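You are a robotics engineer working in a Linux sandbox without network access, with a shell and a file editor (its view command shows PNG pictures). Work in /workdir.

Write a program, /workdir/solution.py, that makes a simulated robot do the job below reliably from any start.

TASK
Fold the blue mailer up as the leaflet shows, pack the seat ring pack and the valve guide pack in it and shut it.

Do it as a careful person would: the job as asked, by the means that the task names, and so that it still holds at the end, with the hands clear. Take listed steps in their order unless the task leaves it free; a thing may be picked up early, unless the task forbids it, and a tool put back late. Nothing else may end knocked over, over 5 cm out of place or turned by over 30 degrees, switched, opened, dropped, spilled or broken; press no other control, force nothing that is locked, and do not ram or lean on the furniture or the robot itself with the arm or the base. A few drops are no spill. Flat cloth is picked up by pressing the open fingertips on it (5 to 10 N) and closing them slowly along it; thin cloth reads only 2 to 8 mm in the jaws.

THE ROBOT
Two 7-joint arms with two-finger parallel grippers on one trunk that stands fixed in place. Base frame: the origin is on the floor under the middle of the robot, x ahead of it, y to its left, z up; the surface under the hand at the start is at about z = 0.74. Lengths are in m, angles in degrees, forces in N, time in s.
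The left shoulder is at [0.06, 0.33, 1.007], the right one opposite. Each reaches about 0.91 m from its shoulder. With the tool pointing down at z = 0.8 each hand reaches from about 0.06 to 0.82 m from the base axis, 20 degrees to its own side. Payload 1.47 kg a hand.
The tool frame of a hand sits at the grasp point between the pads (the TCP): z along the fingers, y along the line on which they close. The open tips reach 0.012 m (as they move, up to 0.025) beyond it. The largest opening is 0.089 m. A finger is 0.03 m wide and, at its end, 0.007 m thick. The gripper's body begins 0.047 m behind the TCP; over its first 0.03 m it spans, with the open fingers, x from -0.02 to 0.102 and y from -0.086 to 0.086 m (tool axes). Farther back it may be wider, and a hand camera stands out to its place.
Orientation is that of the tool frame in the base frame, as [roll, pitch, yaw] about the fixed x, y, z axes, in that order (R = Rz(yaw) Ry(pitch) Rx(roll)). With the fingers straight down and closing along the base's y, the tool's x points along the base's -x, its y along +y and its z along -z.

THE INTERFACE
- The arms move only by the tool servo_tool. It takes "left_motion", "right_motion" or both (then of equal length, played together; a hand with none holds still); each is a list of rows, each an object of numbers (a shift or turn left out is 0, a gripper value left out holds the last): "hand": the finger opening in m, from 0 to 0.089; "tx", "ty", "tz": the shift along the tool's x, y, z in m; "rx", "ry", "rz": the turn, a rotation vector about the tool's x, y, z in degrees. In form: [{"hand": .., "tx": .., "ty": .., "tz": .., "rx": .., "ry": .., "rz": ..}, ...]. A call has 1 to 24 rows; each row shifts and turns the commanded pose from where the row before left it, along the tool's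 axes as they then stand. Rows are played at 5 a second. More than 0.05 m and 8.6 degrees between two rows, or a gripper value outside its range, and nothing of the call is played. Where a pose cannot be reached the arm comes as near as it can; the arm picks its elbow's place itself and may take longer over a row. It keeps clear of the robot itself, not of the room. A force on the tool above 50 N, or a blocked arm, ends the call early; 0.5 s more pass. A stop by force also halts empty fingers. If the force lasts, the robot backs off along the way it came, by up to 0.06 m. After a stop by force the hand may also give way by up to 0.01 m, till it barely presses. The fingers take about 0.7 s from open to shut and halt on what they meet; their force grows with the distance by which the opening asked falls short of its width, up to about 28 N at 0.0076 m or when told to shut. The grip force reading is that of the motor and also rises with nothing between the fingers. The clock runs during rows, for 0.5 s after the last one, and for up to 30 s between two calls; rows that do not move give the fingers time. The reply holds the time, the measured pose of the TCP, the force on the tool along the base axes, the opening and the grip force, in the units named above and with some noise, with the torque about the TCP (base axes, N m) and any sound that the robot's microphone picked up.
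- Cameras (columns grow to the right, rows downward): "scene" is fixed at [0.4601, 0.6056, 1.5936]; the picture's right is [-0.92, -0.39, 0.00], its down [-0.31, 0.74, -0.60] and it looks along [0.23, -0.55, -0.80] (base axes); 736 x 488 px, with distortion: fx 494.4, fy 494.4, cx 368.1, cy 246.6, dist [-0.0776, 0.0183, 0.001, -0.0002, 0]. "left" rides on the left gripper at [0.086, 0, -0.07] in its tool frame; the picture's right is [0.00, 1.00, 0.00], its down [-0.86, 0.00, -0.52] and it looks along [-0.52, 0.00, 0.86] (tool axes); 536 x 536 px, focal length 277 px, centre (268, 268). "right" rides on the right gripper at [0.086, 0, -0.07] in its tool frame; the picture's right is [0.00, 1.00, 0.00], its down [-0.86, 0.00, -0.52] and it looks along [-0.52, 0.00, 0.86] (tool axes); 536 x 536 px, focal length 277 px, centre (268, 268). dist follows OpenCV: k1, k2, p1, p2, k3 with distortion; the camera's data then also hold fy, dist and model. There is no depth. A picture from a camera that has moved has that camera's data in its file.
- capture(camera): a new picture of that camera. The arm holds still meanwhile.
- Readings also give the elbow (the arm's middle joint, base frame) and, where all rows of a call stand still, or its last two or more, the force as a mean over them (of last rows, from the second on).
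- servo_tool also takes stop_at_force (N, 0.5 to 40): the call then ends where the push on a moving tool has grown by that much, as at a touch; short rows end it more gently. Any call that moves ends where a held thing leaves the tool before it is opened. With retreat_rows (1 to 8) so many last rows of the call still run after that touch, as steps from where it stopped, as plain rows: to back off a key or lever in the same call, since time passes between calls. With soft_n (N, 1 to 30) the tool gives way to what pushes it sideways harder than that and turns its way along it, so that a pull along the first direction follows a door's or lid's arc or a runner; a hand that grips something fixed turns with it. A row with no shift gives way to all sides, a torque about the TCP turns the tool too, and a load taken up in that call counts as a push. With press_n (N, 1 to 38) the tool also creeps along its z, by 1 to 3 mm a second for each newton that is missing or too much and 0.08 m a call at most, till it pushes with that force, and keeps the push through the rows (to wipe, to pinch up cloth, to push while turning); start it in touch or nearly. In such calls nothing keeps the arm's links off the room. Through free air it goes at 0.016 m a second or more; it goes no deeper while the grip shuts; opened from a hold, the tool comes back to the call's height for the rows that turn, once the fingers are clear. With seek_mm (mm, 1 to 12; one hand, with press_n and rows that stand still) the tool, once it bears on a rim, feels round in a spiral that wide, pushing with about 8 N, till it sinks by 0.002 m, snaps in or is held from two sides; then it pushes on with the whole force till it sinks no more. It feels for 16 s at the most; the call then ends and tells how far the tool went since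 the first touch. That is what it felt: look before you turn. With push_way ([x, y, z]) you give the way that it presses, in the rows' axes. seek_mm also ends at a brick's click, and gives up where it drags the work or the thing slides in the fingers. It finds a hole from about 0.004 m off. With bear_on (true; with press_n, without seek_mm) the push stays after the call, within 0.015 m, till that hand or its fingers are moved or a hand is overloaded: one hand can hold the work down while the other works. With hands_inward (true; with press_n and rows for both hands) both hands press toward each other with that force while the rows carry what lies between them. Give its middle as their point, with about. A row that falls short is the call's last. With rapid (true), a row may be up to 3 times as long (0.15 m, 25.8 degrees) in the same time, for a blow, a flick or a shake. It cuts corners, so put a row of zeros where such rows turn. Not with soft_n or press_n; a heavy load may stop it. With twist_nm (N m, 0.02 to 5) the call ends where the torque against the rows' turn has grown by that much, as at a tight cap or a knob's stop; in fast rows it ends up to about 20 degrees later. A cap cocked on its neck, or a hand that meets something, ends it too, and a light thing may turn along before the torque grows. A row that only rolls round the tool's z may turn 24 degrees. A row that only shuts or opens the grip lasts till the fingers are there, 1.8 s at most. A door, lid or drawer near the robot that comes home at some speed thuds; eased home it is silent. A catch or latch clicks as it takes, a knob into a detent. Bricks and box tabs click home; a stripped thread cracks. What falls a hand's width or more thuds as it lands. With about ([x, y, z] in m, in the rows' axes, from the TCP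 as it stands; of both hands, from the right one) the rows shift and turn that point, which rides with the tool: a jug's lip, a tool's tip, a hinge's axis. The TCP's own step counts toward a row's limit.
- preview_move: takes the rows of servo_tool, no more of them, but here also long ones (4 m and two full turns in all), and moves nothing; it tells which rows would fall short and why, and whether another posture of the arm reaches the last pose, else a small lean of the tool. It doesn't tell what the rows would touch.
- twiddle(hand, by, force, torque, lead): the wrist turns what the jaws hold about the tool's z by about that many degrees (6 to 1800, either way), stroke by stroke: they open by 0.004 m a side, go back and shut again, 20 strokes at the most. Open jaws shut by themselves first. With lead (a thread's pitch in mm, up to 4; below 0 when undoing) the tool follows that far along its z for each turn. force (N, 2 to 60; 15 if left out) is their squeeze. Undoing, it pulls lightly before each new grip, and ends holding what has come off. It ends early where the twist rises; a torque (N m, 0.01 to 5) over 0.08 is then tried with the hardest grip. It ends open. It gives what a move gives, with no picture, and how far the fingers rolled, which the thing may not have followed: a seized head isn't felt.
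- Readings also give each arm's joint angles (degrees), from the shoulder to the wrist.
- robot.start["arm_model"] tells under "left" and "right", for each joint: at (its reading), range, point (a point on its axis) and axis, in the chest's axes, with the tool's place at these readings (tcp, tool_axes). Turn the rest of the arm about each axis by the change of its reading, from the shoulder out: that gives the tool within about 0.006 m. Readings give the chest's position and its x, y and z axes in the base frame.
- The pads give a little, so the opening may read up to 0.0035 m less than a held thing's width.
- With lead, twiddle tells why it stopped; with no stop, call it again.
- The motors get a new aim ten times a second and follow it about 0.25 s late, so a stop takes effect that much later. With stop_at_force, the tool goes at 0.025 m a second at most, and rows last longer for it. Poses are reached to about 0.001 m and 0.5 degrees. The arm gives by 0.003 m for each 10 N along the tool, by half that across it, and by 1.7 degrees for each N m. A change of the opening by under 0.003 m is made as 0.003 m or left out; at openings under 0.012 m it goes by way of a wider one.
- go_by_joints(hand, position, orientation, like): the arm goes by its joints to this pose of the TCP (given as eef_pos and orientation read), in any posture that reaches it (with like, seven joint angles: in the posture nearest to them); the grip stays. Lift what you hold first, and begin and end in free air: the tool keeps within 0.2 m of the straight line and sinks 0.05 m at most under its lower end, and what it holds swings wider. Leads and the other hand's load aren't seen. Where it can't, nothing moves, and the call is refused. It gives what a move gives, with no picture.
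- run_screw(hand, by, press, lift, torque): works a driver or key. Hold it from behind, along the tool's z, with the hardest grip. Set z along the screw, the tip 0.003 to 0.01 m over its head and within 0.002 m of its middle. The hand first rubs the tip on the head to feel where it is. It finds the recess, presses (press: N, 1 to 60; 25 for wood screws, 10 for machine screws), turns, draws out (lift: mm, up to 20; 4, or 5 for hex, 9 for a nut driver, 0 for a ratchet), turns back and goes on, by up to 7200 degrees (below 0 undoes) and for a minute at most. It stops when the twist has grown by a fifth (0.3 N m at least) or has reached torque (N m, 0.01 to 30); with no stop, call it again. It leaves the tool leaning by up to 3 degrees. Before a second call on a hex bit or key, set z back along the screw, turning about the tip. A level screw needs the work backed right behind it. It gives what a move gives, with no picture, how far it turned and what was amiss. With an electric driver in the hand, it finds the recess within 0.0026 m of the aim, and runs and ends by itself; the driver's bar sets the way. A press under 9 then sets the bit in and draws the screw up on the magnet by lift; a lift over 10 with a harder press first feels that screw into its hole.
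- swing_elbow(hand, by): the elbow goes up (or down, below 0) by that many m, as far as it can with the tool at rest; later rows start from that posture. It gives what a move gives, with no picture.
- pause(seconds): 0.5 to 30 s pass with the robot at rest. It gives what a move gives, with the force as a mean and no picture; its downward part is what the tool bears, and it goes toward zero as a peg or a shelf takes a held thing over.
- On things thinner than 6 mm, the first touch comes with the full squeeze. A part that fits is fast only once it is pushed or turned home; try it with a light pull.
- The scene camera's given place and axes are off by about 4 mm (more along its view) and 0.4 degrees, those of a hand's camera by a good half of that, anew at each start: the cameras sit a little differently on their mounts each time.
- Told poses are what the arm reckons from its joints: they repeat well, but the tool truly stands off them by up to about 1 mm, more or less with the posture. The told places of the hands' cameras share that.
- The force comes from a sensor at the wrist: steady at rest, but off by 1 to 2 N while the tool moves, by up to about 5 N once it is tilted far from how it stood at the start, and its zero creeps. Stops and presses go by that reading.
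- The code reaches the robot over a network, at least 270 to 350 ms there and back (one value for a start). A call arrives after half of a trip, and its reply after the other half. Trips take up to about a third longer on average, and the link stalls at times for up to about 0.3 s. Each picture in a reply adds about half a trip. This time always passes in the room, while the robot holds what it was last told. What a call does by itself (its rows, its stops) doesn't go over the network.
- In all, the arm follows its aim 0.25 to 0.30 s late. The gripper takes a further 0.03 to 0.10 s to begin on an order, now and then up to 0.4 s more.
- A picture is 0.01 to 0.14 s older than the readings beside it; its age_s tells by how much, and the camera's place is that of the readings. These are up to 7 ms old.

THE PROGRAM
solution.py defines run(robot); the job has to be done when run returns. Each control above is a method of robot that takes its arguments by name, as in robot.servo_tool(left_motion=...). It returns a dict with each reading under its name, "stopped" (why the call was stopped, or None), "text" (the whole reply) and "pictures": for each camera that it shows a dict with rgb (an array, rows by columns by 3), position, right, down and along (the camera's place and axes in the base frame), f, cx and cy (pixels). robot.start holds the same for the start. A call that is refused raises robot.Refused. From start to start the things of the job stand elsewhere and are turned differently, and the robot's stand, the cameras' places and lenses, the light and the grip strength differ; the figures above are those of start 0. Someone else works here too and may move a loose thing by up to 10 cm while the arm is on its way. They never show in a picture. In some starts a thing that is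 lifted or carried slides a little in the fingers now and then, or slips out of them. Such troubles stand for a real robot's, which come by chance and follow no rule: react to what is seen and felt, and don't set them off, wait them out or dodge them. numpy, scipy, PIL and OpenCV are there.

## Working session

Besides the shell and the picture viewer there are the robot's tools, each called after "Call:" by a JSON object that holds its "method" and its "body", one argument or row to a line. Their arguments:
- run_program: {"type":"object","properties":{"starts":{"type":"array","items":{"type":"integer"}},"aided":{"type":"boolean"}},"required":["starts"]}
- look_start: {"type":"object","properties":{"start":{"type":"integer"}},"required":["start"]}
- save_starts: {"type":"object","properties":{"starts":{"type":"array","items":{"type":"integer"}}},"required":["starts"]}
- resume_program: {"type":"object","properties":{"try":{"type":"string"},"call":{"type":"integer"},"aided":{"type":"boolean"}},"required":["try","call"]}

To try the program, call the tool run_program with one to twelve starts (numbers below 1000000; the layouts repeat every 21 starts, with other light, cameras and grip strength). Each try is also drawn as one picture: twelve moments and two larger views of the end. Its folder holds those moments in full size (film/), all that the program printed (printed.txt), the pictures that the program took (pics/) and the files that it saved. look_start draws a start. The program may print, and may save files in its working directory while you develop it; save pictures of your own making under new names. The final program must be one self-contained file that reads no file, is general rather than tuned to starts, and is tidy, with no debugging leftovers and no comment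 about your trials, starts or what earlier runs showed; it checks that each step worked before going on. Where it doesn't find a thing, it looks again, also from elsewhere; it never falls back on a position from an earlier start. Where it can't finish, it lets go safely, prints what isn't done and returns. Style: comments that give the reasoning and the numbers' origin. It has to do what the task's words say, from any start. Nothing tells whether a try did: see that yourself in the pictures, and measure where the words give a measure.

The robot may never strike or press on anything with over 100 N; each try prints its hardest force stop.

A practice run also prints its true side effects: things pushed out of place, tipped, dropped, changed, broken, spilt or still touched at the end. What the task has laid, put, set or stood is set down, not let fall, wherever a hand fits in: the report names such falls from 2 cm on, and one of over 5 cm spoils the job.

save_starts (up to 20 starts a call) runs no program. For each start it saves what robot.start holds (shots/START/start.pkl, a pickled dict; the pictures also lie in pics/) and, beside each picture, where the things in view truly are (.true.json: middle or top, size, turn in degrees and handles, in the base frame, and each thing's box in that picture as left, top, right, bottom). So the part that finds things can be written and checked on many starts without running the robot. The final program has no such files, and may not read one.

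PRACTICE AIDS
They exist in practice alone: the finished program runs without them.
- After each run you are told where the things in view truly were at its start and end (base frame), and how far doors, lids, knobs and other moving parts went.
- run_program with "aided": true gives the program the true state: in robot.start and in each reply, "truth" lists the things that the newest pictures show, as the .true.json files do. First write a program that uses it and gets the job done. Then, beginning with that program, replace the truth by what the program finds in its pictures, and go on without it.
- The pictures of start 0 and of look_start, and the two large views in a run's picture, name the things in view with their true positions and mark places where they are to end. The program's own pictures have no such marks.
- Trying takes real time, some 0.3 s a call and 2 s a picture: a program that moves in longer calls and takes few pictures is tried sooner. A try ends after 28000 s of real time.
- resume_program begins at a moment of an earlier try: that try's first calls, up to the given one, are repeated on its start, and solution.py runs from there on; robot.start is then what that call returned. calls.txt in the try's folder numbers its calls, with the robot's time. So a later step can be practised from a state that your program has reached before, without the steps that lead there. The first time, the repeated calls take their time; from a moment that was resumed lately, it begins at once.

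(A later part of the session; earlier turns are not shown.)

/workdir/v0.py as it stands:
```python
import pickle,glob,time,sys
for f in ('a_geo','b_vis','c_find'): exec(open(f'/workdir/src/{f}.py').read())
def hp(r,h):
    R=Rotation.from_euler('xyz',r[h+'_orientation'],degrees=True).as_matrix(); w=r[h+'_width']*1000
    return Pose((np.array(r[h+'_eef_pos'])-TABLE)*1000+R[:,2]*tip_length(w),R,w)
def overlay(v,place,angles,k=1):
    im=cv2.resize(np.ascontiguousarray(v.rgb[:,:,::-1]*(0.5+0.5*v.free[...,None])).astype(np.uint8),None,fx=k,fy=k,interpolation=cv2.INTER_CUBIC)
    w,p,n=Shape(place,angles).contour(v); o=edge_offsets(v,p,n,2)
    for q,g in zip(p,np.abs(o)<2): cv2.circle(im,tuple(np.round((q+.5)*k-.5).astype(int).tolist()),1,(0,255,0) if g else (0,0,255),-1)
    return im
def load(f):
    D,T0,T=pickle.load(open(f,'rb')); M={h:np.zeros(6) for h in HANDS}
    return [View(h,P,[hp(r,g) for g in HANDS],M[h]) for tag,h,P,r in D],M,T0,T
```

```bash
cd /workdir; cat src/f_job.py
```

```text
# ------------------------------------------------------------------------------ the job

CLEAR = 265                 # fingertip height that passes over the upright lid, 213 high
TRIES = 3


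def aside(pose):
    """Where a left hand waits and changes its posture: its wrist stays 420 ahead of the robot."""
    return pose._replace(tip=vec(420 + 250 * pose.axes[0, 2], 300, CLEAR))


def steps(first, last, size):
    return np.linspace(first, last, int(np.ceil(abs(last - first) / size)) + 1)


class Job:
    """What is known of the mailer, and the steps that fold, fill and shut it."""

    def __init__(self, api):
        self.robot = Robot(api)
        self.place = Place(540, 0, 0)       # the middle of the hands' reach, until it is seen
        self.angles = {}
        self.locked = set()         # creases that a side wall's tabs hold
        self.edge = None
        self.lane = 0               # y of the free strip between the packs
        self.holder = None          # the hand that has the front wall

    # -------------------------------------------------------------------------- means

    def go(self, ways, frame=None, **options):
        """Move hands to a pose or through a list of them, given in the mailer's frame."""
        frame = frame or self.place
        self.robot.move({hand: [frame.pose(hand, pose) for pose in ([way] if isinstance(way, Pose) else way)]
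                         for hand, way in ways.items()}, **options)

    def at(self, hand, frame=None):
        return (frame or self.place).local_pose(hand, self.robot.aim[hand])

    def retire(self, *hands):
        """Straight up, then out to the side."""
        now = {hand: self.at(hand, WORLD) for hand in hands}
        self.go({hand: [pose.up(max(0, CLEAR - pose.tip[2])), aside(pose)] for hand, pose in now.items()},
                WORLD, step=49)

    def approach(self, paths, frame=None):
        """Bring hands down to the first poses of their paths, in postures that suit all of them."""
        self.retire(*paths)
        ways = {}
        for hand, path in paths.items():
            path = [(frame or self.place).pose(hand, pose) for pose in path]
            start = aside(path[0].mirrored_for(hand)).mirrored_for(hand)
            ways[hand] = [path[0].up(CLEAR - path[0].tip[2]), path[0]]
            self.robot.hop(hand, [self.robot.between(start, ways[hand][0], part) for part in np.linspace(0, 1, 5)], path)
        self.robot.move(ways, step=49)
        for hand in paths:
            self.robot.take_bearing(hand)

    def release(self, hand, opening, back):
        """Open the fingers and draw them off along their length."""
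        self.go({hand: self.at(hand).opened(opening)}, still=1)
        self.robot.take_bearing(hand)
        self.go({hand: self.at(hand).back(back)})
        if hand == self.holder:
            self.holder = None

    def fit(self, views, scan=(), calibrate=False):
        """Take over the fit to these pictures if they confirm it."""
        place, angles = self.place, dict(self.angles)
        for span in (0, 32):
            if span:
                place = search_place(views, self.place, self.angles, span, 12, 4)
            for name in scan:
                angles[name] = scan_crease(views, place, angles, name)
            place, angles = refine(views, place, angles, sorted(set(angles) - self.locked), calibrate)
            confirmed, expected = agreement(views, place, angles)
            if confirmed > max(30, 0.7 * expected):
                self.place, self.angles = place, angles
                return
        raise Failed('the mailer is not seen where it should be')

    def look(self, *scan):
        """Measure the mailer anew from where the hands are; the named creases may stand anyhow."""
        self.fit([self.robot.view(hand) for hand in HANDS], scan)

    def views_from(self, pose, frame=WORLD):
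        self.approach(dict.fromkeys(HANDS, [pose]), frame)
        return [self.robot.view(hand) for hand in HANDS]

    def find_again(self):
        """Look from both sides for a mailer that may have been moved by 100."""
        views = self.views_from(Pose(vec(0, 230, 200), lean(10, 0, 260), 88), self.place._replace(yaw=0))
        self.place = search_place(views, self.place, self.angles, 128, 40, 8)
        self.fit(views, [name for name in PANELS if name in self.angles and name not in self.locked])

    def clear_hands(self):
        """Let go of whatever is held and get both hands out of the way."""
        for hand in sorted(HANDS, key=lambda each: each == self.holder):
            width = self.robot.width(hand)
            self.release(hand, min(88, width + 20) if width > 1.5 else 0, 50)
            self.retire(hand)

    def attempt(self, step, *arguments):
        for count in range(TRIES):
            try:
                if count:
                    self.clear_hands()
                    self.find_again()
                return step(*arguments)
            except Failed:
                if count == TRIES - 1:
                    raise

    def require(self, crease, least):
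        if self.angles[crease] < least:
            raise Failed(f'the {crease} panel stands at only {self.angles[crease]:.0f} degrees')

    # -------------------------------------------------------------------------- the flat blank

    def survey(self):
        """Find the blank, the table's edge and the free strip between the packs."""
        views = [self.robot.view(hand) for hand in HANDS]
        ahead = self.views_from(Pose(vec(520, 170, 270), lean(0, 0, 180), 88))
        views += ahead
        self.edge = find_edge(ahead)
        self.place = search_place(views, self.place, {}, 210, 180, 14)
        self.place = search_place(views, self.place, {}, 14, 6, 7)
        self.fit(views)
        self.fit(views, calibrate=True)
        spots = [next(filter(None, (find_pack(view, pack) for view in views[::-1])), None) for pack in PACKS]
        left = min((spot.y for spot in spots if spot and spot.y > self.place.y), default=self.place.y + 270)
        right = max((spot.y for spot in spots if spot and spot.y < self.place.y), default=self.place.y - 270)
        # As near straight ahead as leaves 290 to each pack: 203 of blank and room for a hand.
        self.lane = (left + right) / 2 if left - right < 580 else np.clip(0, right + 290, left - 290)

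    def line_up(self, slack):
        """Slide the blank on two fingertips until its front panel overhangs the edge by 40."""
        goal = Place(*self.edge.world((70, self.lane, 0))[:2], self.edge.yaw)
        middle, hub = X * 70, X * 30    # it turns about the one; 112 round the other is all card
        press = Pose(Y * 112, lean(0, 0, 180))      # 3 into the card gives about 6 N
        for stroke in range(14):
            shift, swing = goal.world(middle) - self.place.world(middle), wrap(goal.yaw - self.place.yaw)
            if max(abs(goal.x - self.place.x), abs(goal.y - self.place.y) / 3, 2 * abs(swing)) < slack:
                return

            def partway(part):
                yaw = self.place.yaw + swing * part
                return Place(*(self.place.world(middle) + shift * part - turn(Z, yaw) @ middle)[:2], yaw)

            # The card follows the fingers by about 0.8; no fingertip goes farther than 110.
            share = min(1.2, 110 / (np.linalg.norm(shift) + 2.2 * abs(swing)))
            frames = [Place(*partway(part).world(hub)[:2], swing * (part - share / 2))
                      for part in np.linspace(0, share, 6)]
            if not stroke:
                self.approach(dict.fromkeys(HANDS, [press.up(70), press]), frames[0])
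            self.go(dict.fromkeys(HANDS, press.up(15)), frames[0])
            self.go(dict.fromkeys(HANDS, press), frames[0], step=6, still=1)
            self.robot.move({hand: [frame.pose(hand, press) for frame in frames] for hand in HANDS}, step=6, still=1)
            self.go(dict.fromkeys(HANDS, [press.up(15), press.up(90)]), frames[-1])
            self.place = partway(0.8 * share)
            self.look()
        raise Failed('the blank does not slide to the edge')

    def calibrate(self):
        """Close pictures from three sides of each hand tell how its camera sits."""
        self.line_up(4)
        poses = [Pose(vec(0, 195, 75), lean(0, 0, 95)), Pose(vec(20, 140, 75), lean(0, 0, 180)),
                 Pose(vec(20, 140, 75), lean(0, 0, 265))]
        self.approach(dict.fromkeys(HANDS, poses))
        views = []
        for pose in poses:
            self.go(dict.fromkeys(HANDS, pose))
            views += [self.robot.view(hand) for hand in HANDS]
        self.fit(views)
        self.fit(views, calibrate=True)

    def look_at_edge(self):
        self.look()
        if abs(self.edge.local(self.place.origin)[0] - 70) > 10 or abs(self.place.yaw - self.edge.yaw) > 5:
            raise Failed('the blank has left its place at the edge')

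    def lift_back(self, hand):
        """Tilt the base up while the back panel is held down, so that the lid stays up for a finger."""
        self.line_up(8)
        holder = OTHER[hand]
        hold = Pose(vec(88, 45, -3), lean(30, -12, 180))       # about 15 N
        arc = [lifting_base(angle) for angle in steps(0, 90, 6)]
        below = lifting_base(0, 185).up(-9)
        self.approach({holder: [hold.up(60), hold], hand: [below.up(70), below, *arc]})
        self.look_at_edge()
        self.go({holder: hold.up(20), hand: below})
        self.go({holder: hold, hand: arc[0].up(-9)}, step=6, still=1)
        self.go({hand: arc}, step=12, still=3)
        self.go({hand: arc[:6:-1]}, step=12, still=1)
        self.go({holder: [hold.up(12), hold._replace(tip=vec(40, 110, 100))]}, step=15)
        self.go({hand: arc[6::-1]}, step=12, still=1)
        self.go({hand: [arc[0].back(30), arc[0].back(90)]})
        self.look('back')
        self.require('back', 28)

    def fold_front(self, hand):
        self.line_up(8)
        holder = OTHER[hand]
        hold = Pose(vec(15, 50, -2), lean(35, 0, 180))
        under = pushing_front(0).up(-8)
        self.approach({holder: [hold.up(60), hold], hand: [under.back(80), *map(pushing_front, (0, 60, 150))]})
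        self.look_at_edge()
        self.go({holder: hold.up(25), hand: under.back(30)})
        self.go({holder: hold, hand: under}, step=6, still=1)
        self.overbend(hand, pushing_front, 0, 150, 65, 14)
        self.go({hand: self.at(hand).back(60)})
        self.go({holder: [hold.up(20), hold.back(60).up(60)]})
        self.look('front')
        self.require('front', 72)

    def overbend(self, hand, pushing, first, farthest, last, seconds):
        """Push a panel far over, give its crease time to set and let it come back gently."""
        self.go({hand: [pushing(angle) for angle in steps(first, farthest, 8)]}, step=12, still=1)
        self.robot.wait(seconds)
        self.go({hand: [pushing(angle) for angle in steps(farthest, last, 12)]}, step=15)

    def fold_back(self, hand):
        holder = OTHER[hand]
        hold, axes = Pose(vec(0, 120, 1), lean(45, 0, 180)), lean(40, -12, 180)
        first = self.angles['back'] - 10
        beside = pushing_back(first, axes).shifted(Y * 50)
        self.approach({holder: [hold.up(60), hold], hand: [beside.up(60), *(pushing_back(angle, axes) for angle in (first, 100, 148))]})
        self.look()
        self.go({holder: hold.up(25), hand: beside})
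        self.go({holder: hold, hand: pushing_back(first, axes)}, step=8, still=1)
        self.overbend(hand, lambda angle: pushing_back(angle, axes), first, 148, 66, 14)
        self.go({hand: self.at(hand).shifted(Y * 60)})
        self.go({holder: [hold.up(20), hold.back(60).up(60)]})
        self.look('back')
        self.require('back', 72)

    # -------------------------------------------------------------------------- the tray

    def hold_front(self, hand):
        """Have the front wall in this hand, at the place where both arms reach round the mailer."""
        if self.holder == hand and 1.5 < self.robot.width(hand) < 6:
            return
        if self.holder:
            self.release(self.holder, 30, 90)
        self.retire(OTHER[hand])
        self.approach({hand: [gripping_front(85, 40).back(70), gripping_front(85)]})
        self.look()
        grip = gripping_front(np.clip(self.angles['front'], 75, 90), 40)
        self.go({hand: grip.back(30)})
        self.go({hand: grip}, step=10)
        self.go({hand: grip._replace(opening=0)}, still=2)
        self.holder = hand
        if not 1.5 < self.robot.width(hand) < 6:
            raise Failed('the front wall is not in the fingers')
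        # 170 from the edge keeps the hands off the leaflet's stand; the arms work best at 550.
        folded = [side for side in HANDS if f'{side} inner' in self.locked]
        self.carry(Place(min(550, self.edge.x + 170), 0 if folded else self.lane, 0))

    def carry(self, goal):
        if 'front' not in self.locked:
            self.angles['front'] = 85
        self.go({self.holder: gripping_front(self.angles['front'])}, goal, step=15, still=1)
        self.place = goal

    def fold_ear(self, hand, wall):
        self.hold_front(OTHER[hand])
        ear = f'{hand} {wall} ear'

        def pushing(angle):
            return pushing_ear(wall, self.angles[wall], angle)

        def behind():
            _, normal = on_panel(f'left {wall} ear', {wall: self.angles[wall]}, 0, 0)
            return pushing(0).shifted(normal * 10)

        self.approach({hand: [behind().back(45), *map(pushing, (0, 90, 155))]})
        self.look()
        self.go({hand: [behind().back(45), behind()]})
        self.overbend(hand, pushing, 0, 155, 70, 8)
        self.go({hand: pushing(70).back(60)})
        self.look(ear)
        self.require(ear, 78)

    def straighten_back(self, hand):
        """A back wall that leans out lifts its ear into the way of the side wall's top."""
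        axes = lean(45, -5, 180)
        arc = [pushing_back(angle, axes) for angle in (62, 70, 80, 90, 98)]
        self.approach({hand: [arc[0].shifted(Y * 60), *arc]})
        self.look()
        self.go({hand: arc}, step=12, still=3)
        self.go({hand: arc[:0:-1]}, step=8)
        self.go({hand: arc[1].shifted(Y * 60)})

    def fold_side(self, hand):
        holder = OTHER[hand]
        self.hold_front(holder)
        if 'back' not in self.locked:
            self.straighten_back(hand)
        beside = raising_side(10)._replace(tip=vec(0, 235, 70))
        self.approach({hand: [beside, *map(raising_side, (10, 50, 90)), *map(rolling_side, (0, 80, 140))]})
        self.look()

        # Tilting the mailer lifts the flap's end off the table, for the fingers to get under it.
        held, front = self.at(holder), self.angles['front']
        level = held if 'front' in self.locked else held.turned(Y, 77 - front, FRONT_CREASE)
        self.go({holder: level.turned(X, -8, SIDE_CREASE).up(8), hand: beside._replace(tip=vec(0, 225, 14))},
                step=15, still=1)
        self.go({hand: beside._replace(tip=vec(0, 190, 10))}, step=10)
        self.go({holder: held.turned(Y, 88 - front, FRONT_CREASE), hand: raising_side(16)}, step=8)
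        self.go({hand: [*map(raising_side, steps(20, 84, 8)), rolling_side(0)]}, step=15)

        # Slowly, since the fingers lag behind the arm and the opening changes with the angle.
        self.go({hand: [rolling_side(angle) for angle in steps(0, 140, 1.5)[1:]]})
        self.go({hand: [astride_side(33, 36), astride_side(34, 24)]}, step=3)
        clicks = self.robot.clicks
        for way in ([astride_side(opening, 24 + 0.15 * (34 - opening)) for opening in steps(30.5, 13, 3.5)],
                    astride_side(9.5, 27).opened(0)):
            try:
                self.go({hand: way}, still=2)
            except Stopped:
                pass        # the flap giving way reads as a held thing leaving the fingers
        self.go({hand: self.at(hand).opened(28)}, still=2)
        self.robot.take_bearing(hand)
        self.go({hand: astride_side(28, 92)._replace(tip=vec(-8, 80, 92))})

        # A push of about 18 N on the wall top sends the tabs into their slots.
        push = Pose(vec(0, 80, 57), lean(12, 20, 180))
        self.go({hand: [push.up(28), push.up(15)]})
        self.go({hand: push}, step=4, still=3)
        self.go({hand: [push.up(20), push.back(70)]})
        if self.robot.clicks == clicks:
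            self.angles.update({f'{hand} outer': 45, f'{hand} top': 45, f'{hand} inner': 45})
            raise Failed(f'the {hand} side wall did not click in')
        square = {'front': 88.5, 'back': 88.5, f'{hand} front ear': 90, f'{hand} back ear': 90,
                  f'{hand} outer': 90, f'{hand} top': 81, f'{hand} inner': 98}
        self.angles.update(square)
        self.locked.update(square)
        self.look()

    # -------------------------------------------------------------------------- the packs

    def seek(self, pack):
        """Where the pack lies, looking from more and more places until it shows."""
        for tip in (vec(560, 280, 250), vec(680, 200, 250), vec(480, 150, 270), vec(600, 420, 250)):
            for view in self.views_from(Pose(tip, lean(0, 0, 180), 88)):
                spot = find_pack(view, pack)
                if spot:
                    return spot
        raise Failed(f'the {pack.name} was not found')

    def put_in(self, pack, first):
        if self.holder:
            self.release(self.holder, 30, 90)
        spot = self.seek(pack)
        hand = 'left' if spot.y > self.place.y else 'right'
        self.retire(OTHER[hand])
        width = pack.size[1]
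        down = Pose(vec(2, 15, 11), lean(0, 12, 0), width - 6)     # farther out the fingers meet the wall
        way_in = [down._replace(tip=vec(-50, 220, 100)), down._replace(tip=vec(-50, 35, 100)), down.up(84), down]

        def grip_at(spot):
            # The wrist turns from the camera's being on the robot's side through 200 degrees.
            spin = (SIGN[hand] * spot.yaw - 20) % 180 + 20
            return spot._replace(yaw=SIGN[hand] * spin), Pose(Z * 7, lean(0, 12, 0), width + 30)

        frame, grip = grip_at(spot)
        self.approach({hand: [grip.up(60), grip, *(frame.local_pose(hand, self.place.pose(hand, pose))
                                                   for pose in [way_in[0].turned(Z, 20, way_in[0].tip), *way_in[1:]])]}, frame)
        spot = find_pack(self.robot.view(hand), pack)
        if not spot or np.linalg.norm(spot.origin - frame.origin) > 25 or abs(wrap(spot.yaw - frame.yaw, 180)) > 20:
            raise Failed(f'the {pack.name} is no longer where it lay')
        frame = spot._replace(yaw=frame.yaw + wrap(spot.yaw - frame.yaw, 180))
        self.go({hand: [grip.up(30), grip]}, frame, step=15)
        self.go({hand: grip._replace(opening=width + 6)}, frame)
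        self.go({hand: self.at(hand).opened(down.opening)}, still=2)
        self.require_held(hand, pack)
        self.go({hand: self.at(hand).up(25)})
        self.require_held(hand, pack)
        held = self.at(hand)
        spin = SIGN[hand] * frame.yaw
        self.go({hand: [held.up(68)] + [way_in[0].turned(Z, 20 + (spin - 20) * (1 - part), way_in[0].tip)._replace(
            tip=held.up(68).tip * (1 - part) + way_in[0].tip * part) for part in (1 / 3, 2 / 3, 1)] + way_in[1:3]})
        self.require_held(hand, pack)
        self.go({hand: down.up(14)}, step=20)
        self.go({hand: down}, step=5, still=1)
        self.go({hand: self.at(hand).opened(width + 5)}, still=1)
        self.robot.take_bearing(hand)
        self.go({hand: self.at(hand).up(65)}, step=20)
        if first:       # push it aside, to make room for the other one
            finger = down._replace(tip=vec(2, -22, 11), opening=0)
            self.go({hand: [finger.up(60).shifted(Y * 22), finger.up(40), finger]}, step=15)
            self.go({hand: finger.shifted(Y * 29)}, step=8, still=1)
            self.go({hand: [finger.shifted(Y * 22).up(3), finger.shifted(Y * 22).up(80)]})
        self.go({hand: self.at(hand)._replace(tip=vec(-40, 5, 130))})
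        self.look()

    def require_held(self, hand, pack):
        if self.robot.width(hand) < pack.size[1] - 4:
            raise Failed(f'the {pack.name} is not in the fingers')

    # -------------------------------------------------------------------------- the lid

    def pin(self, hand):
        self.approach({hand: [pinning_side(70).back(60), pinning_side(57)]})
        self.look()
        self.go({hand: pinning_side(70)})
        self.go({hand: pinning_side(54)}, step=4, still=2)

    def unpin(self, hand):
        self.go({hand: [pinning_side(72), pinning_side(72).back(70)]})

    def hold_tuck(self, hand, farthest=0):
        def grip(opening):
            return gripping_tuck(self.angles.get('lid', 0), self.angles.get('tuck', 0), opening)

        bent = self.angles['tuck']
        self.approach({hand: [grip(26).back(70), *(gripping_tuck(0, angle) for angle in steps(bent, max(farthest, bent), 30))]})
        self.look()
        self.go({hand: [grip(26).back(50), grip(26)]}, step=20)
        self.go({hand: grip(0)}, still=2)
        if not 1.5 < self.robot.width(hand) < 6:
            raise Failed('the tuck flap is not in the fingers')

    def bend_tuck(self):
        self.angles.setdefault('lid', 0)
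        self.angles.setdefault('tuck', 0)
        self.retire('right')
        self.pin('left')
        self.hold_tuck('right', 112)
        self.overbend('right', lambda angle: gripping_tuck(0, angle), self.angles['tuck'], 112, 66, 6)
        self.release('right', 22, 90)
        self.unpin('left')
        self.look('tuck')
        self.require('tuck', 55)

    def fold_wing(self, hand):
        wing, holder = f'{hand} wing', OTHER[hand]
        behind = pushing_wing(0).shifted(X * 12)
        self.approach({hand: [behind.back(70), *map(pushing_wing, (0, 90, 155))]})
        self.hold_tuck(holder)
        self.go({hand: behind})
        self.overbend(hand, pushing_wing, 0, 153, 70, 8)
        self.go({hand: pushing_wing(70).back(70)})
        self.release(holder, 22, 90)
        self.look(wing)
        self.require(wing, 82)

    def close_lid(self):
        """Bring the lid down with one finger while the other curls the tuck flap into the tray."""
        self.retire('left')
        self.pin('right')
        first = min(self.angles['lid'], 52) - 8
        sweep = [astride_lid(lid, -10 * lid / 52, 22 + 8 * lid / 52, 88) for lid in steps(first, 52, 4.5)]
        curl = [astride_lid(52 + 3 * part, -10 + 30 * part, 30 + 3 * part, tuck=66 + 52 * part)
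                for part in np.linspace(0, 1, 12)]
        enter = [astride_lid(lid, 20 + 0.7 * (lid - 55), 33, tuck=118) for lid in steps(55, 68, 2.6)[1:]]
        self.approach({'left': [sweep[0].up(70), sweep[0], sweep[-1], enter[-1]]})
        self.go({'left': sweep[0]}, step=20)
        self.go({'left': sweep}, step=10)
        self.go({'left': curl[0]}, step=6)
        self.go({'left': curl[1:]}, still=1)
        self.go({'left': enter}, still=1)
        self.go({'left': [astride_lid(68, 15, 33, 52), astride_lid(68, 0, 33, 64)]}, step=8)
        self.go({'left': [astride_lid(lid, 0, 33 - 0.6 * (lid - 68), 64) for lid in steps(68, 88, 3)[1:]]}, still=1)
        home = astride_lid(91, 0, 20, 64).up(-3)
        self.go({'left': home}, step=2, still=2)
        self.go({'left': home.up(20)}, step=4)
        self.go({'left': home.up(100)})
        self.unpin('right')
        self.angles['tuck'] = 90
        self.look('lid')
        self.require('lid', 87)

    # -------------------------------------------------------------------------- all of it

    def plan(self):
        """The steps in the leaflet's order: what each achieves, and how."""
        yield 'finding the mailer', self.survey
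        yield 'sliding it to the edge', self.calibrate
        # The arm farther from the mailer has room at the edge. Its side, with the nearer pack,
        # is folded first; then the mailer can move to the middle.
        first, second = ('right', 'left') if self.lane >= 0 else HANDS
        yield 'lifting the lid', self.lift_back, first
        yield 'the front wall', self.fold_front, first
        yield 'the back wall', self.fold_back, first
        for hand in (second, first):
            for wall in ('back', 'front'):
                yield f'the {hand} {wall} ear', self.fold_ear, hand, wall
        for hand in (first, second):
            yield f'the {hand} side wall', self.fold_side, hand
        for pack in PACKS:
            yield f'packing the {pack.name}', self.put_in, pack, pack == PACKS[0]
        yield 'bending the tuck flap', self.bend_tuck
        for hand in HANDS:
            yield f'the {hand} wing', self.fold_wing, hand
        yield 'shutting the lid', self.close_lid


def run(robot):
    job = Job(robot)
    for what, *step in job.plan():
        try:
            job.attempt(*step)
        except Failed as failure:
            print(f'Not done, from {what} on: {failure}.')
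            break
    try:
        job.clear_hands()
    except Failed as failure:
        print(f'The hands are not clear: {failure}.')
```

```bash
cd /workdir; cat src/b_vis.py src/c_find.py
```

```text
# ------------------------------------------------------------------------------ seeing

def hand_boxes(opening):
    """The hand as boxes (low and high corner) in its tool frame, from the TCP."""
    inner, tip = opening / 2, tip_length(opening)
    boxes = [((-37, -55, -150), (37, 55, -47)),         # body
             ((-15, -70, -47), (15, 70, -32)),          # outer links
             ((-62, -35, -120), (-37, 35, -80)),        # motor
             ((-43, -43, -290), (43, 43, -150))]        # wrist
    for side in (1, -1):
        for start, end, thick in ((0, 38, 11), (38, 56, 23), (56, 80, 45)):     # finger, link
            y = sorted((side * inner, side * (inner + thick)))
            boxes.append(((-15, y[0], tip - end), (15, y[1], tip - start)))
    return np.array(boxes, float)


def sample(image, pixels):
    """Interpolated values of an image at (column, row) positions; 0 outside of it."""
    rows, columns = pixels[..., 1], pixels[..., 0]
    return map_coordinates(image, [rows, columns], order=1, prefilter=False)


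class View:
    """One picture of a hand camera."""

    def __init__(self, hand, picture, hands, mount):
        self.hand = hand
        self.mount = mount      # correction of the told camera: shift (mm), turn (degrees)
        self.told = (np.array(picture['position']) - TABLE) * 1000
        self.axes = np.array([picture[key] for key in ('right', 'down', 'along')], float)
        self.focal = picture['f']
        self.centre = vec(picture['cx'], picture['cy']) - 0.5
        self.rgb = picture['rgb'].astype(np.float32)
        red, green, blue = np.moveaxis(cv2.GaussianBlur(self.rgb, (0, 0), 0.6), -1, 0)
        self.blueness = blue - red
        # (B - R) / (B + R) is above 0.35 on the card and below 0.15 on the robot and the room.
        self.blue = ((self.blueness > 0.22 * (blue + red) + 3) & (blue > green)).astype(np.float32)
        self.free = self.unblocked(hands)

    def camera(self, mount=None):
        mount = self.mount if mount is None else mount
        bend = Rotation.from_rotvec(mount[3:], degrees=True).as_matrix()
        return self.told + mount[:3] @ self.axes, bend @ self.axes

    def project(self, points, mount=None):
        position, axes = self.camera(mount)
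        seen = (points - position) @ axes.T
        return self.focal * seen[..., :2] / np.maximum(seen[..., 2:], 1) + self.centre

    def rays(self, pixels):
        position, axes = self.camera()
        flat = (pixels - self.centre) / self.focal
        return position, np.concatenate([flat, np.ones_like(flat[..., :1])], -1) @ axes

    def on_level(self, pixels, height):
        """Where these pixels' rays meet a level plane; far away if they do not point down."""
        position, rays = self.rays(pixels)
        return position + rays * (height - position[2]) / np.minimum(rays[..., 2:], -1e-3)

    def unblocked(self, hands):
        """1 where neither hand is in the picture and its border is not near."""
        rows, columns = self.blue.shape
        position, rays = self.rays(np.stack(np.meshgrid(np.arange(1.5, columns, 4),
                                                        np.arange(1.5, rows, 4)), -1))
        free = np.ones(rays.shape[:2], np.uint8)
        for pose in hands:
            start, way = (position - pose.tcp) @ pose.axes, rays @ pose.axes + 1e-9
            for box in hand_boxes(pose.opening):
                low, high = (box[0] - start) / way, (box[1] - start) / way
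                enter, leave = np.minimum(low, high).max(-1), np.maximum(low, high).min(-1)
                free[(leave > enter) & (leave > 0)] = 0
        free = cv2.erode(free, np.ones((3, 3)), borderType=cv2.BORDER_CONSTANT, borderValue=0)
        return cv2.resize(free, (columns, rows), interpolation=cv2.INTER_NEAREST).astype(np.float32)


def label_blank():
    """A map of the flat blank at 2 cells per mm that holds each panel's number, else -1."""
    labels = np.full((1200, 1200), -1, np.int32)
    for number, panel in enumerate(PANELS.values()):
        corners = np.round((np.array(panel.outline) + 300) * 2 * 8).astype(np.int32)
        cv2.fillPoly(labels, [corners], number, shift=3)
    return labels


LABELS = label_blank()


def panel_at(flat):
    cells = np.clip(np.round((flat[..., :2] + 300) * 2), 0, 1199).astype(int)
    return LABELS[cells[..., 1], cells[..., 0]]


def rim_points():
    """Points round every panel on both faces: number, (u, v, z), outward normal, cut or crease."""
    names, found = list(PANELS), []
    for number, (name, panel) in enumerate(PANELS.items()):
        corners = np.array(panel.outline, float)
        for a, b in zip(corners, np.roll(corners, -1, 0)):
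            count = max(1, round(np.linalg.norm(b - a) / 5))
            normal = vec(b[1] - a[1], a[0] - b[0]) / np.linalg.norm(b - a)
            if panel_at((a + b) / 2 + normal * 1.2) == number:
                normal = -normal
            for point in a + (b - a) * ((np.arange(count) + 0.5) / count)[:, None]:
                beyond = panel_at(point + normal * 0.8)
                joined = beyond >= 0 and (names[beyond] == panel.parent
                                          or PANELS[names[beyond]].parent == name)
                found += [(number, (*point, z), (*normal, 0), not joined) for z in (0, CARD)]
    return [np.array(column) for column in zip(*found)]


RIM_PANEL, RIM_POINT, RIM_NORMAL, RIM_CUT = rim_points()


class Shape:
    """The mailer at one place and with one set of crease angles, in the world."""

    def __init__(self, place, angles):
        frames = fold(angles).values()
        self.axes = turn(Z, place.yaw) @ np.array([axes for axes, _ in frames])
        self.shifts = place.world([shift for _, shift in frames])

    def turned(self, flat, which):
        return np.einsum('nij,nj->ni', self.axes[RIM_PANEL[which]], flat)

    def rim(self, which):
        return self.turned(RIM_POINT[which], which) + self.shifts[RIM_PANEL[which]]

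    def first_hit(self, start, rays):
        """The multiple of each ray at which it first meets a face of the card."""
        nearest = np.full(len(rays), np.inf)
        for number, (axes, shift) in enumerate(zip(self.axes, self.shifts)):
            origin, way = (start - shift) @ axes, rays @ axes + 1e-9
            for face in (0, CARD):
                reach = (face - origin[2]) / way[:, 2]
                hit = (reach > 0) & (panel_at(origin + way * reach[:, None]) == number)
                nearest[hit] = np.minimum(nearest[hit], reach[hit])
        return nearest

    def contour(self, view):
        """The rim points where this view should see blue end: numbers, pixels, outward normals.

        That is the outline against the room, and every cut edge that shows its brown flutes.
        """
        camera, _ = view.camera()
        which = np.arange(len(RIM_PANEL))
        points = self.rim(which)
        above = np.einsum('ni,ni->n', camera - points, self.axes[RIM_PANEL, :, 2]) > 0
        facing = above == (RIM_POINT[:, 2] > 0)
        which = which[(facing | ~RIM_CUT) & (sample(view.free, view.project(points)) > 0.9)]
        points = points[which]
        pixels = view.project(points)
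        outward = self.turned(RIM_NORMAL[which], which)
        sheet = self.axes[RIM_PANEL[which], :, 2]
        along = view.project(points + np.cross(sheet, outward)) - pixels
        normals = along[:, ::-1] * (1, -1) / (np.linalg.norm(along, axis=1)[:, None] + 1e-9)

        def across(step):
            return ((view.project(points + step) - pixels) * normals).sum(1)

        normals *= np.sign(across(outward))[:, None]
        flutes = across(sheet * (CARD - 2 * RIM_POINT[which, 2:]))
        in_sight = self.first_hit(camera, points - camera) > 1 - 2 / np.linalg.norm(points - camera, axis=1)
        blue_inside = np.isfinite(self.first_hit(*view.rays(pixels - 3 * normals)))
        clear_outside = np.isinf(np.minimum(self.first_hit(*view.rays(pixels + 0.8 * normals)),
                                            self.first_hit(*view.rays(pixels + 3 * normals))))
        keep = in_sight & blue_inside & (clear_outside | RIM_CUT[which] & (flutes > 2))
        return which[keep], pixels[keep], normals[keep]


def edge_offsets(view, pixels, normals, reach):
    """How far along each normal the blue really ends, within reach (px); NaN where it does not."""
    steps = np.arange(-reach - 1.5, reach + 1.6, 0.5)
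    line = pixels[:, None] + normals[:, None] * steps[:, None]
    blueness, blue = sample(view.blueness, line), sample(view.blue, line)
    ends = (blue[:, :-6] - blue[:, 6:] > 0.5) & (sample(view.free, line)[:, 6:] > 0.9)
    drop = blueness[:, 2:-4] - blueness[:, 4:-2]
    best = np.argmax(drop * ends / (1 + (steps[3:-3] / reach) ** 2), axis=1)
    rows = np.arange(len(pixels))
    window = np.clip(best[:, None] + np.arange(-2, 3), 0, drop.shape[1] - 1)
    weights = np.maximum(drop[rows[:, None], window], 1e-6) ** 2
    offsets = (steps[3:-3][window] * weights).sum(1) / weights.sum(1)
    return np.where(ends[rows, best], offsets, np.nan)


def agreement(views, place, angles, panels=None, reach=3):
    """How many contour points (of these panels) the pictures confirm, and how many there are."""
    shape, confirmed, expected = Shape(place, angles), 0, 0
    numbers = [number for number, name in enumerate(PANELS) if panels is None or name in panels]
    for view in views:
        which, pixels, normals = shape.contour(view)
        mine = np.isin(RIM_PANEL[which], numbers)
        confirmed += (np.abs(edge_offsets(view, pixels[mine], normals[mine], reach)) < reach).sum()
        expected += mine.sum()
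    return confirmed, expected


def search_place(views, place, angles, span, swing, step):
    """The best place on a grid round this one: blue just inside the contour and none outside."""
    shape = Shape(place, angles)
    shifts = np.stack(np.meshgrid(*[np.arange(-span, span + 1, step)] * 2, [0]), -1).reshape(-1, 3)
    yaws = place.yaw + np.arange(-swing, swing + 0.1, step / 2.5)   # a degree moves the rim 2.5 mm
    scores = np.zeros((len(yaws), len(shifts)))
    for view in views:
        which = shape.contour(view)[0]
        which = which[::len(which) // 70 + 1]
        rim, outward = shape.rim(which), shape.turned(RIM_NORMAL[which], which) * step
        soft = cv2.blur(view.blue, (7, 7))
        for row, yaw in enumerate(yaws):
            inside, outside = (view.project(place._replace(yaw=yaw).world(place.local(points)) + shifts[:, None])
                               for points in (rim - outward, rim + outward))
            free = sample(view.free, inside) * sample(view.free, outside)
            scores[row] += (free * (sample(soft, inside) - sample(soft, outside) - 0.2)).sum(1)
    row, column = np.unravel_index(scores.argmax(), scores.shape)
    return Place(place.x + shifts[column, 0], place.y + shifts[column, 1], wrap(yaws[row]))


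def refine(views, place, angles, loose=(), calibrate=False):
    """Fit the place, the loose creases and, if asked, the camera mounts to the blue's edges."""
    mounts = {view.hand: view.mount for view in views} if calibrate else {}
    start = np.concatenate([place, [angles.get(name, 0) for name in loose], *mounts.values()])
    # Doubt before looking; the mounts' is that which the task gives for the hand cameras.
    doubt = np.array([8, 8, 5] + [6] * len(loose) + [2.5, 2.5, 2.5, 0.25, 0.25, 0.25] * len(mounts))

    def unpack(values):
        rest = values[3 + len(loose):].reshape(-1, 6)
        return Place(*values[:3]), {**angles, **dict(zip(loose, values[3:]))}, dict(zip(mounts, rest))

    def misses(values, matches):
        where, creases, tried = unpack(values)
        shape = Shape(where, creases)
        return np.concatenate([((view.project(shape.rim(which), tried.get(view.hand)) - edge) * normals).sum(1)
                               for view, which, edge, normals in matches])

    values = start.copy()
    for reach in (12, 9, 6, 4, 3, 2):
        where, creases, tried = unpack(values)
        for hand, mount in tried.items():
            mounts[hand][:] = mount
        matches = []
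        for view in views:
            which, pixels, normals = Shape(where, creases).contour(view)
            offsets = edge_offsets(view, pixels, normals, reach)
            found = np.isfinite(offsets)
            matches.append((view, which[found], (pixels + normals * offsets[:, None])[found], normals[found]))
        miss = misses(values, matches)
        slopes = np.array([misses(values + nudge, matches) - miss for nudge in np.eye(len(values)) * 0.01]).T / 0.01
        step = np.zeros(len(values))
        for _ in range(4):      # reweighted, so that false edges count little
            weights = 1 / (1 + ((miss + slopes @ step) / (reach / 3)) ** 2)
            step = -np.linalg.solve(slopes.T * weights @ slopes + np.diag(doubt ** -2.0),
                                    slopes.T * weights @ miss + (values - start) / doubt ** 2)
        values = values + step
    return unpack(values)[:2]


def scan_crease(views, place, angles, name):
    """The angle of one crease that the pictures confirm best, tried all the way round."""
    panels = [name]
    for child, panel in PANELS.items():
        if panel.parent in panels:
            panels.append(child)
    tried = np.arange(-5, 131, 3.0)
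    counts = np.array([agreement(views, place, {**angles, name: angle}, panels, 4) for angle in tried])
    return tried[np.argmax(counts[:, 0] - 0.3 * counts[:, 1])]


def tints(view):
    """log(R / G) and log(B / G) less those of the bare table, which cancels the colour cast."""
    red, green, blue = np.moveaxis(cv2.GaussianBlur(view.rgb, (0, 0), 0.7) + 4, -1, 0)
    tint = np.log([red / green, blue / green])
    rows, columns = np.nonzero((view.free > view.blue) & (red > blue))
    x, y, _ = view.on_level(np.stack([columns, rows], -1), 0).T
    table = (abs(x - 590) < 130) & (abs(y) < 480)     # on the table wherever the robot stands
    if table.sum() < 500:
        raise Failed('the camera does not see the table')
    return tint - np.median(tint[:, rows[table], columns[table]], axis=1)[:, None, None]


def foreign(view, tint):
    """From -1 on wood to 1 on what is greyer, greener or more orange; 0 where a hand is in the way.

    The grain varies the tint by 0.04, and shadows make the wood up to 0.1 redder.
    """
    beyond = np.maximum(tint[1] - tint[0] - 0.12, tint[0] - 0.17)
    return np.clip(beyond / 0.05, -1, 1) * view.free


def find_edge(views):
    """The table's near edge, as a frame on it whose x points into the table."""
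    depths, yaws = np.arange(220, 520, 1.0), np.arange(-20, 20, 0.25)
    along = np.outer(np.arange(-350, 351, 10), Y)
    scores = np.zeros((len(yaws), len(depths)))
    for view in views:
        other = foreign(view, tints(view)) * (1 - view.blue)
        for row, yaw in enumerate(yaws):
            lines = Place(0, 0, yaw).world(along) + np.outer(depths, X)[:, None]
            before, behind = (sample(other, view.project(lines + X * gap)) for gap in (-2, 2))
            scores[row] += (np.maximum(before, 0) * np.maximum(-behind, 0)).sum(1)
    if scores.max() < 20:       # 200 mm of it
        raise Failed("the table's edge was not found")
    rows, columns = np.nonzero(scores > 0.9 * scores.max())
    return Place(depths[columns].mean(), 0, yaws[rows].mean())


class Pack(NamedTuple):
    name: str
    size: tuple     # length, width and height, measured in close pictures
    green: bool     # else it is orange


PACKS = (Pack('seat ring pack', (80, 42, 16), True), Pack('valve guide pack', (56, 50, 17), False))


def find_pack(view, pack):
    """Where the pack lies, from the outline that covers most of what is neither wood nor card."""
    tint = tints(view)
    evidence = np.where(view.blue > 0, -view.free, foreign(view, tint))
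    coloured = (tint[0] < -0.5) & (tint[1] < 0.3) if pack.green else tint[0] > 0.17
    coloured = coloured & (view.free > view.blue) & (view.rgb.max(-1) > 30)
    corners = np.array([(x, y, z) for x in (-0.5, 0.5) for y in (-0.5, 0.5) for z in (0, 1)]) * pack.size

    def outline(values):
        hull = cv2.convexHull(np.round(view.project(Place(*values).world(corners)) * 8).astype(np.int32))
        return cv2.fillConvexPoly(np.zeros(evidence.shape, np.uint8), hull, 1, shift=3) > 0

    def climb(values):
        score = evidence[outline(values)].sum()
        for step in (8, 4, 2, 1, 0.5):
            while True:
                tried = values + np.vstack([np.eye(3), -np.eye(3)]) * (step, step, 1.5 * step)
                scores = [evidence[outline(each)].sum() for each in tried]
                if max(scores) <= score:
                    break
                score, values = max(scores), tried[np.argmax(scores)]
        return score, Place(*values)

    _, _, stats, middles = cv2.connectedComponentsWithStats(
        cv2.morphologyEx(coloured.astype(np.uint8), cv2.MORPH_CLOSE, np.ones((5, 5))))
    for blob in np.argsort(-stats[1:, cv2.CC_STAT_AREA])[:4] + 1:
        x, y, _ = view.on_level(middles[blob], pack.size[2])
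        if stats[blob, cv2.CC_STAT_AREA] < 60 or not (250 < x < 850 and abs(y) < 560):    # in reach
            continue
        _, place = max(climb(vec(x, y, yaw)) for yaw in range(0, 180, 45))
        inside = outline(place)
        rim = (cv2.dilate(inside.astype(np.uint8), np.ones((11, 11))) > 0) & ~inside
        if evidence[inside].mean() > 0.4 and evidence[rim].mean() < -0.2 and coloured[inside].mean() > 0.1:
            return place
    return None
```

```bash
cd /workdir; cat src/e_poses.py dev.py mk.py; cat v7.py
```

```text
# ------------------------------------------------------------------------------ hand poses
# The leans keep the gripper's body and camera off the table, the standing panels and the other
# hand. They follow from the blank's sizes above and the gripper's in the task.

FRONT_CREASE = vec(-52.5, 0, CARD / 2)
BACK_CREASE = vec(52.5, 0, CARD / 2)
SIDE_CREASE = vec(0, 83.5, 0)


def touch(panel, angles, u, v, axes, length=0, opening=0, fingers=(-1, 1)):
    """The pose in which the last `length` of these fingers lies on a panel's outside at (u, v)."""
    point, normal = on_panel(panel, angles, u, v)
    across = [side * (opening / 2 + depth) for side in fingers for depth in (0, 7)]
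    middle = Y * np.mean(across)
    corners = np.array([(x, y, z) for x in (-15, 15) for y in across for z in (0, -length)]) - middle
    return Pose(point - axes @ middle - normal * (corners @ axes.T @ normal).min(), axes, opening)


def lifting_base(angle, radius=150):
    """The lower finger under the front panel while the base tilts up about the back crease."""
    axes = lean(0, 45, 90)
    point = BACK_CREASE + turn(Y, angle) @ vec(-radius, 45, -CARD / 2)
    return Pose(point - axes[:, 1] * 17, axes, 30)


def pushing_front(angle):
    return touch('front', {'front': angle}, -96, 32, lean(0, 45, 270), 16 if angle < 45 else 0, 30, (-1,))


def pushing_back(angle, axes):
    """Shut fingers behind the lid's wing; beyond 112 they move in, nearer to the crease."""
    part = np.clip((angle - 112) / 20, 0, 1)
    return touch('lid', {'back': angle}, 168 - 40 * part, 103 - 50 * part, axes, 25)


def gripping_front(angle, opening=0):
    tip, _ = on_panel('front', {'front': angle}, -82.5, 35, CARD / 2)
    return Pose(tip, turn(Y, angle - 90) @ lean(30, 0, 270), opening)


def pushing_ear(wall, wall_angle, angle):
    if wall == 'front':
        axes = lean(np.interp(angle, [0, 45, 120], [35, 40, 52]), np.interp(angle, [0, 45, 120], [20, 15, 0]), 180)
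    else:
        axes = lean(np.interp(angle, [0, 60], [53, 45]), np.interp(angle, [0, 45, 90, 140], [0, 15, 15, 10]), 180)
    ear = f'left {wall} ear'
    return touch(ear, {wall: wall_angle, ear: angle}, 71 * PANELS[wall].way[0],
                 np.interp(angle, [0, 40, 110, 155], [114, 111, 108, 112]), axes, np.interp(angle, [0, 40], [14, 0]))


def raising_side(angle):
    """Shut fingers under the end of the side flap, which rises in one piece."""
    axes = lean(np.interp(angle, [10, 50], [46, 55]), np.interp(angle, [30, 80], [0, 28]), 180)
    return touch('left inner', {'left outer': angle}, np.interp(angle, [30, 80], [0, 4]), 190, axes,
                 np.interp(angle, [10, 45], [18, 0]))


def rolling_side(angle):
    """The inner finger rolls the flap over the ears while the outer one backs the wall.

    The wall top's crease takes about 0.8 of the bend until it is square.
    """
    out = np.interp(angle, [0, 60, 90, 115, 135, 150], [55, 55, 45, 32, 15, 0])
    axes, top = lean(out, 28, 180), min(90, 0.8 * angle)
    point, normal = on_panel('left inner', {'left outer': 90, 'left top': top, 'left inner': angle - top},
                             4, 148 + np.interp(angle, [0, 60, 90, 115, 180], [40, 22, 14, 14, 40]))
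    outward = -axes[:, 1]
    point = point + normal * (max(0, 7 * outward @ normal) + 15 * abs(axes[:, 0] @ normal))
    opening = np.interp(angle, [30, 55], [45, (85.5 - point[1] + 15 * abs(axes[1, 0])) / cos(out)])
    return Pose(point + outward * opening / 2, axes, opening)


def astride_side(opening, height):
    """The outer finger on the outside of the side wall, the inner one in the tray."""
    return Pose(vec(4, 85.5 - opening / 2, height), lean(0, 28, 180), opening)


def pinning_side(height):
    """The fingers astride the top of the side wall, where the lid and its wing pass by."""
    axes = lean(42, 0, 180)
    return Pose(vec(5, 81.5, height) - axes[:, 1] * 8, axes, 16)


def gripping_tuck(lid, angle, opening=0):
    """A grip on the tuck flap from the side, so that a roll of the wrist bends its crease."""
    angles = {'back': 89, 'lid': lid, 'tuck': angle}
    tip, _ = on_panel('tuck', angles, 241.5, 42, CARD / 2)
    return Pose(tip, turn(Y, 1 - lid - angle) @ lean(65, 0, 270), opening)


def pushing_wing(angle):
    axes = lean(np.interp(angle, [0, 60], [65, 58]), np.interp(angle, [0, 45, 120], [0, 10, 5]), 180)
    return touch('left wing', {'back': 89, 'left wing': angle}, 175,
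                 np.interp(angle, [40, 110, 155], [104, 102, 104]), axes, np.interp(angle, [0, 40], [14, 0]))


def astride_lid(lid, near, inset, opening=None, tuck=0):
    """One fingertip on the lid, `inset` from its front crease, and the other before the tuck flap.

    With no opening given, that finger touches the flap as it stands at the angle `tuck`.
    """
    axes, angles = lean(0, near, 270), {'back': 89, 'lid': lid, 'tuck': tuck}
    point, _ = on_panel('lid', angles, PANELS['tuck'].crease - inset, 12)
    forward = -axes[:, 1]
    if opening is None:
        flap, normal = on_panel('tuck', angles, 230, 12)
        opening = (flap - point) @ normal / (forward @ normal)
    return Pose(point + forward * opening / 2, axes, opening)


# ---- practice instrumentation
import pickle, inspect, traceback, base64, time
LOG, TRACE = open('log.txt', 'w'), open('trace.txt', 'w')
def fmt(a): return ' '.join(str(np.round(x, 1).tolist()) if isinstance(x, (np.ndarray, tuple, float)) else str(x) for x in a)
def trace(*a): print(fmt(a), file=TRACE, flush=True)
def log(*a): print(fmt(a), file=LOG, flush=True); trace('#', *a)
def short(n): return ''.join(w[0] for w in n.replace('lid', 'D').split()).upper() if ' ' in n else n
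def panel_name(n):
    n = n[12:].replace('lid wing', 'wing').replace('wall top', 'top').replace(' wall', '').replace(' flap', '')
    return n if n in PANELS else None
class DevRobot(Robot):
    def __init__(s, api):
        s.n = 0; s.T = {}; s.fresh = set(); s.job = None
        if 'arm_model' not in api.start: api.start['arm_model'] = STATE['arm_model']
        if 'left_eef_pos' not in api.start:
            api.start.update(api.pause(seconds=0.5)); s.n += 1
        super().__init__(api)
    def call(s, control, **k):
        try: r = super().call(control, **k)
        except Failed as f: log('REFUSED', control, f); raise
        s.n += 1
        for t in r.get('truth', []): s.T[t['name']] = t; s.fresh.add(t['name'])
        extra = [l for l in r['text'].split('\n') if not l.startswith(('t:', 'left_', 'right_', 'chest', 'stops so far')) and 'joints allow' not in l]
        if extra and control != 'capture': log('   !', s.n, ' | '.join(extra)[:260])
        if control != 'capture':
            fr = [f for f in inspect.stack(0) if f.function not in ('call', 'play', 'move', 'go', 'hop', 'wait')][0]
            P = s.job.place; o = []
            for h in HANDS:
                if h + '_motion' in k or k.get('hand') == h or np.linalg.norm(s.force(h)) > 5:
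                    o += [h[0].upper(), P.local(s.measured(h).tip), 'w%.1f' % s.width(h), s.force(h) @ turn(Z, P.yaw)]
                    if control == 'go_by_joints': o += [np.round(r[h + '_joint angles']).astype(int).tolist()]
            tp, ta = s.truth()
            trace(s.n, 't%.0f' % r['t'], fr.function, *o, *(['B', P.local(tp.origin)[:2], '%.0f/%g' % (wrap(tp.yaw - P.yaw), s.T['blue mailer']['tilt'])] if tp else []),
                  *['%s=%.0f' % (short(n), a) for n, a in ta.items() if abs(a - (s.job.angles[n] if n in s.job.locked else 0)) > 2.5])
        return r
    def truth(s):
        t = s.T.get('blue mailer')
        return (t and Place(t['centre'][0] * 1000, t['centre'][1] * 1000, wrap(t['yaw'] + 90)),
                {panel_name(n): t['now'] for n, t in s.T.items() if n.startswith('blue mailer ') and panel_name(n)})
    def view(s, hand):
        v = super().view(hand)
        v.raw = (hand, {**s.reply['pictures'][hand], 'rgb': None}, [tuple(s.measured(h)) for h in HANDS], s.n, s.reply['pictures'][hand]['rgb'])
        return v
    def take_bearing(s, hand):
        a = s.aim[hand]; super().take_bearing(hand); d = s.aim[hand].tcp - a.tcp
        if 2 < np.linalg.norm(d) < 30: trace('   bearing', hand, d)
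class DevJob(Job):
    def fit(s, views, scan=(), calibrate=False):
        before = (tuple(s.place), dict(s.angles)); tp, ta = s.robot.truth(); t0 = time.time(); err = None
        try: super().fit(views, scan, calibrate)
        except Failed as f: err = f
        who = [f.function for f in inspect.stack(0) if f.function not in ('fit', 'look', 'look_at_edge')][0]
        pickle.dump(dict(views=[v.raw for v in views], mounts={h: m.copy() for h, m in s.robot.mounts.items()}, before=before, after=(tuple(s.place), dict(s.angles)), scan=scan, locked=set(s.locked),
                         truth=(tp and tuple(tp), ta), who=who), open('fit_%03d.pkl' % s.robot.n, 'wb'))
        c, e = agreement(views, s.place, s.angles)
        log('  fit', s.robot.n, who, 'FAIL' if err else '', '%d/%d' % (c, e), *(['err', s.place.local(tp.origin)[:2], float(wrap(tp.yaw - s.place.yaw))] if tp else [np.array(s.place)]),
            *['%s=%.0f' % (short(n), a) + ('(%.0f)' % ta[n] if n in ta and abs(ta[n] - a) > 2.5 else '') for n, a in s.angles.items() if n not in s.locked], *([m for m in s.robot.mounts.values()] if calibrate else []))
        if USE_TRUTH and tp:
            if err or np.linalg.norm(tp.origin - s.place.origin) > 2.5 or abs(wrap(tp.yaw - s.place.yaw)) > 2: s.place = tp; log('   truth place used')
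            for n in (set(s.angles) | set(scan)) - s.locked:
                if n in ta and abs(ta[n] - s.angles.get(n, 0)) > 4: s.angles[n] = ta[n]
        elif err: raise err
    def clear_hands(s):
        log('  clear_hands', s.robot.n, repr(sys.exc_info()[1])); super().clear_hands()
import sys
_init = Failed.__init__
def _noted(s, *a): _init(s, *a); log('  FAILED:', *a)
Failed.__init__ = _noted
Robot = DevRobot
def run(robot):
    job = DevJob(robot); job.robot.job = job; begin = 0
    if STATE:
        begin = STATE['index']; job.place = Place(*STATE['place']); job.edge = Place(*STATE['edge']); job.robot.n += STATE['n']
        for k in ('angles', 'locked', 'lane', 'holder'): setattr(job, k, STATE[k])
        for h in HANDS:
            job.robot.mounts[h][:] = STATE['mounts'][h]; job.robot.aim[h] = Pose(*STATE['aim'][h])
    try:
        for index, (what, *step) in enumerate(job.plan()):
            if index < begin: continue
            if index >= STOP: break
            if index: pickle.dump(dict(index=index, n=job.robot.n, place=tuple(job.place), edge=tuple(job.edge), angles=job.angles, locked=job.locked, lane=job.lane, holder=job.holder, mounts=job.robot.mounts,
                             aim={h: tuple(p) for h, p in job.robot.aim.items()}, arm_model=robot.start['arm_model']), open('state_%02d.pkl' % index, 'wb'))
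            log('STEP', index, what, 'call', job.robot.n, 't%.0f' % job.robot.reply['t'])
            try: job.attempt(*step)
            except Failed as failure:
                print(f'Not done, from {what} on: {failure}.'); break
        if STOP > 50: job.clear_hands()
    except Exception: log(traceback.format_exc()); print('CRASH')
    log('END', job.robot.n, 't%.0f' % job.robot.reply['t'])
"usage: mk.py [final] [truth=1] [stop=N] [tries=N] [from=RUN:STEP]"
import sys,glob,pickle,base64,py_compile
A=dict(a.split('=') if '=' in a else (a,1) for a in sys.argv[1:])
s=''.join(open(f).read() for f in sorted(glob.glob('/workdir/src/*.py')))
if 'final' not in A:
    state='None'
    if 'from' in A:
        r,i=A['from'].split(':'); f=glob.glob(f'/workdir/runs/{r}*/state_{int(i):02d}.pkl')[0]; b=open(f,'rb').read()
        state='pickle.loads(base64.b64decode(%r))'%base64.b64encode(b); print(f,'call',pickle.loads(b)['n'])
    s+=open('/workdir/dev.py').read()+f"\nUSE_TRUTH={A.get('truth',0)}\nSTOP={A.get('stop',99)}\nTRIES={A.get('tries',3)}\nSTATE={state}\n"
open('/workdir/solution.py','w').write(s); py_compile.compile('/workdir/solution.py',doraise=True)
exec(open('v0.py').read())
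def loadfit(f):
    d=pickle.load(open(f,'rb')); d['V']=[View(h,{**P,'rgb':rgb},[Pose(*p) for p in H],d['mounts'][h]) for h,P,H,n,rgb in d['views']]; return d
def sheet(ims,n=3):
    ims=ims+[ims[0]*0]*(-len(ims)%n); cv2.imwrite('pics/a.png',np.vstack([np.hstack(ims[i:i+n]) for i in range(0,len(ims),n)]))
if __name__=='__main__' and len(sys.argv)>2:
    ims=[]
    for k in sys.argv[2:]:
        k,*sel=k.split(':'); d=loadfit(glob.glob(f'runs/{sys.argv[1]}*/fit_{int(k):03d}.pkl')[0]); p,a=d['after']
        ims+=[overlay(v,Place(*p),a) for i,v in enumerate(d['V']) if not sel or str(i) in sel[0]]
    sheet(ims,min(3,len(ims)))
```

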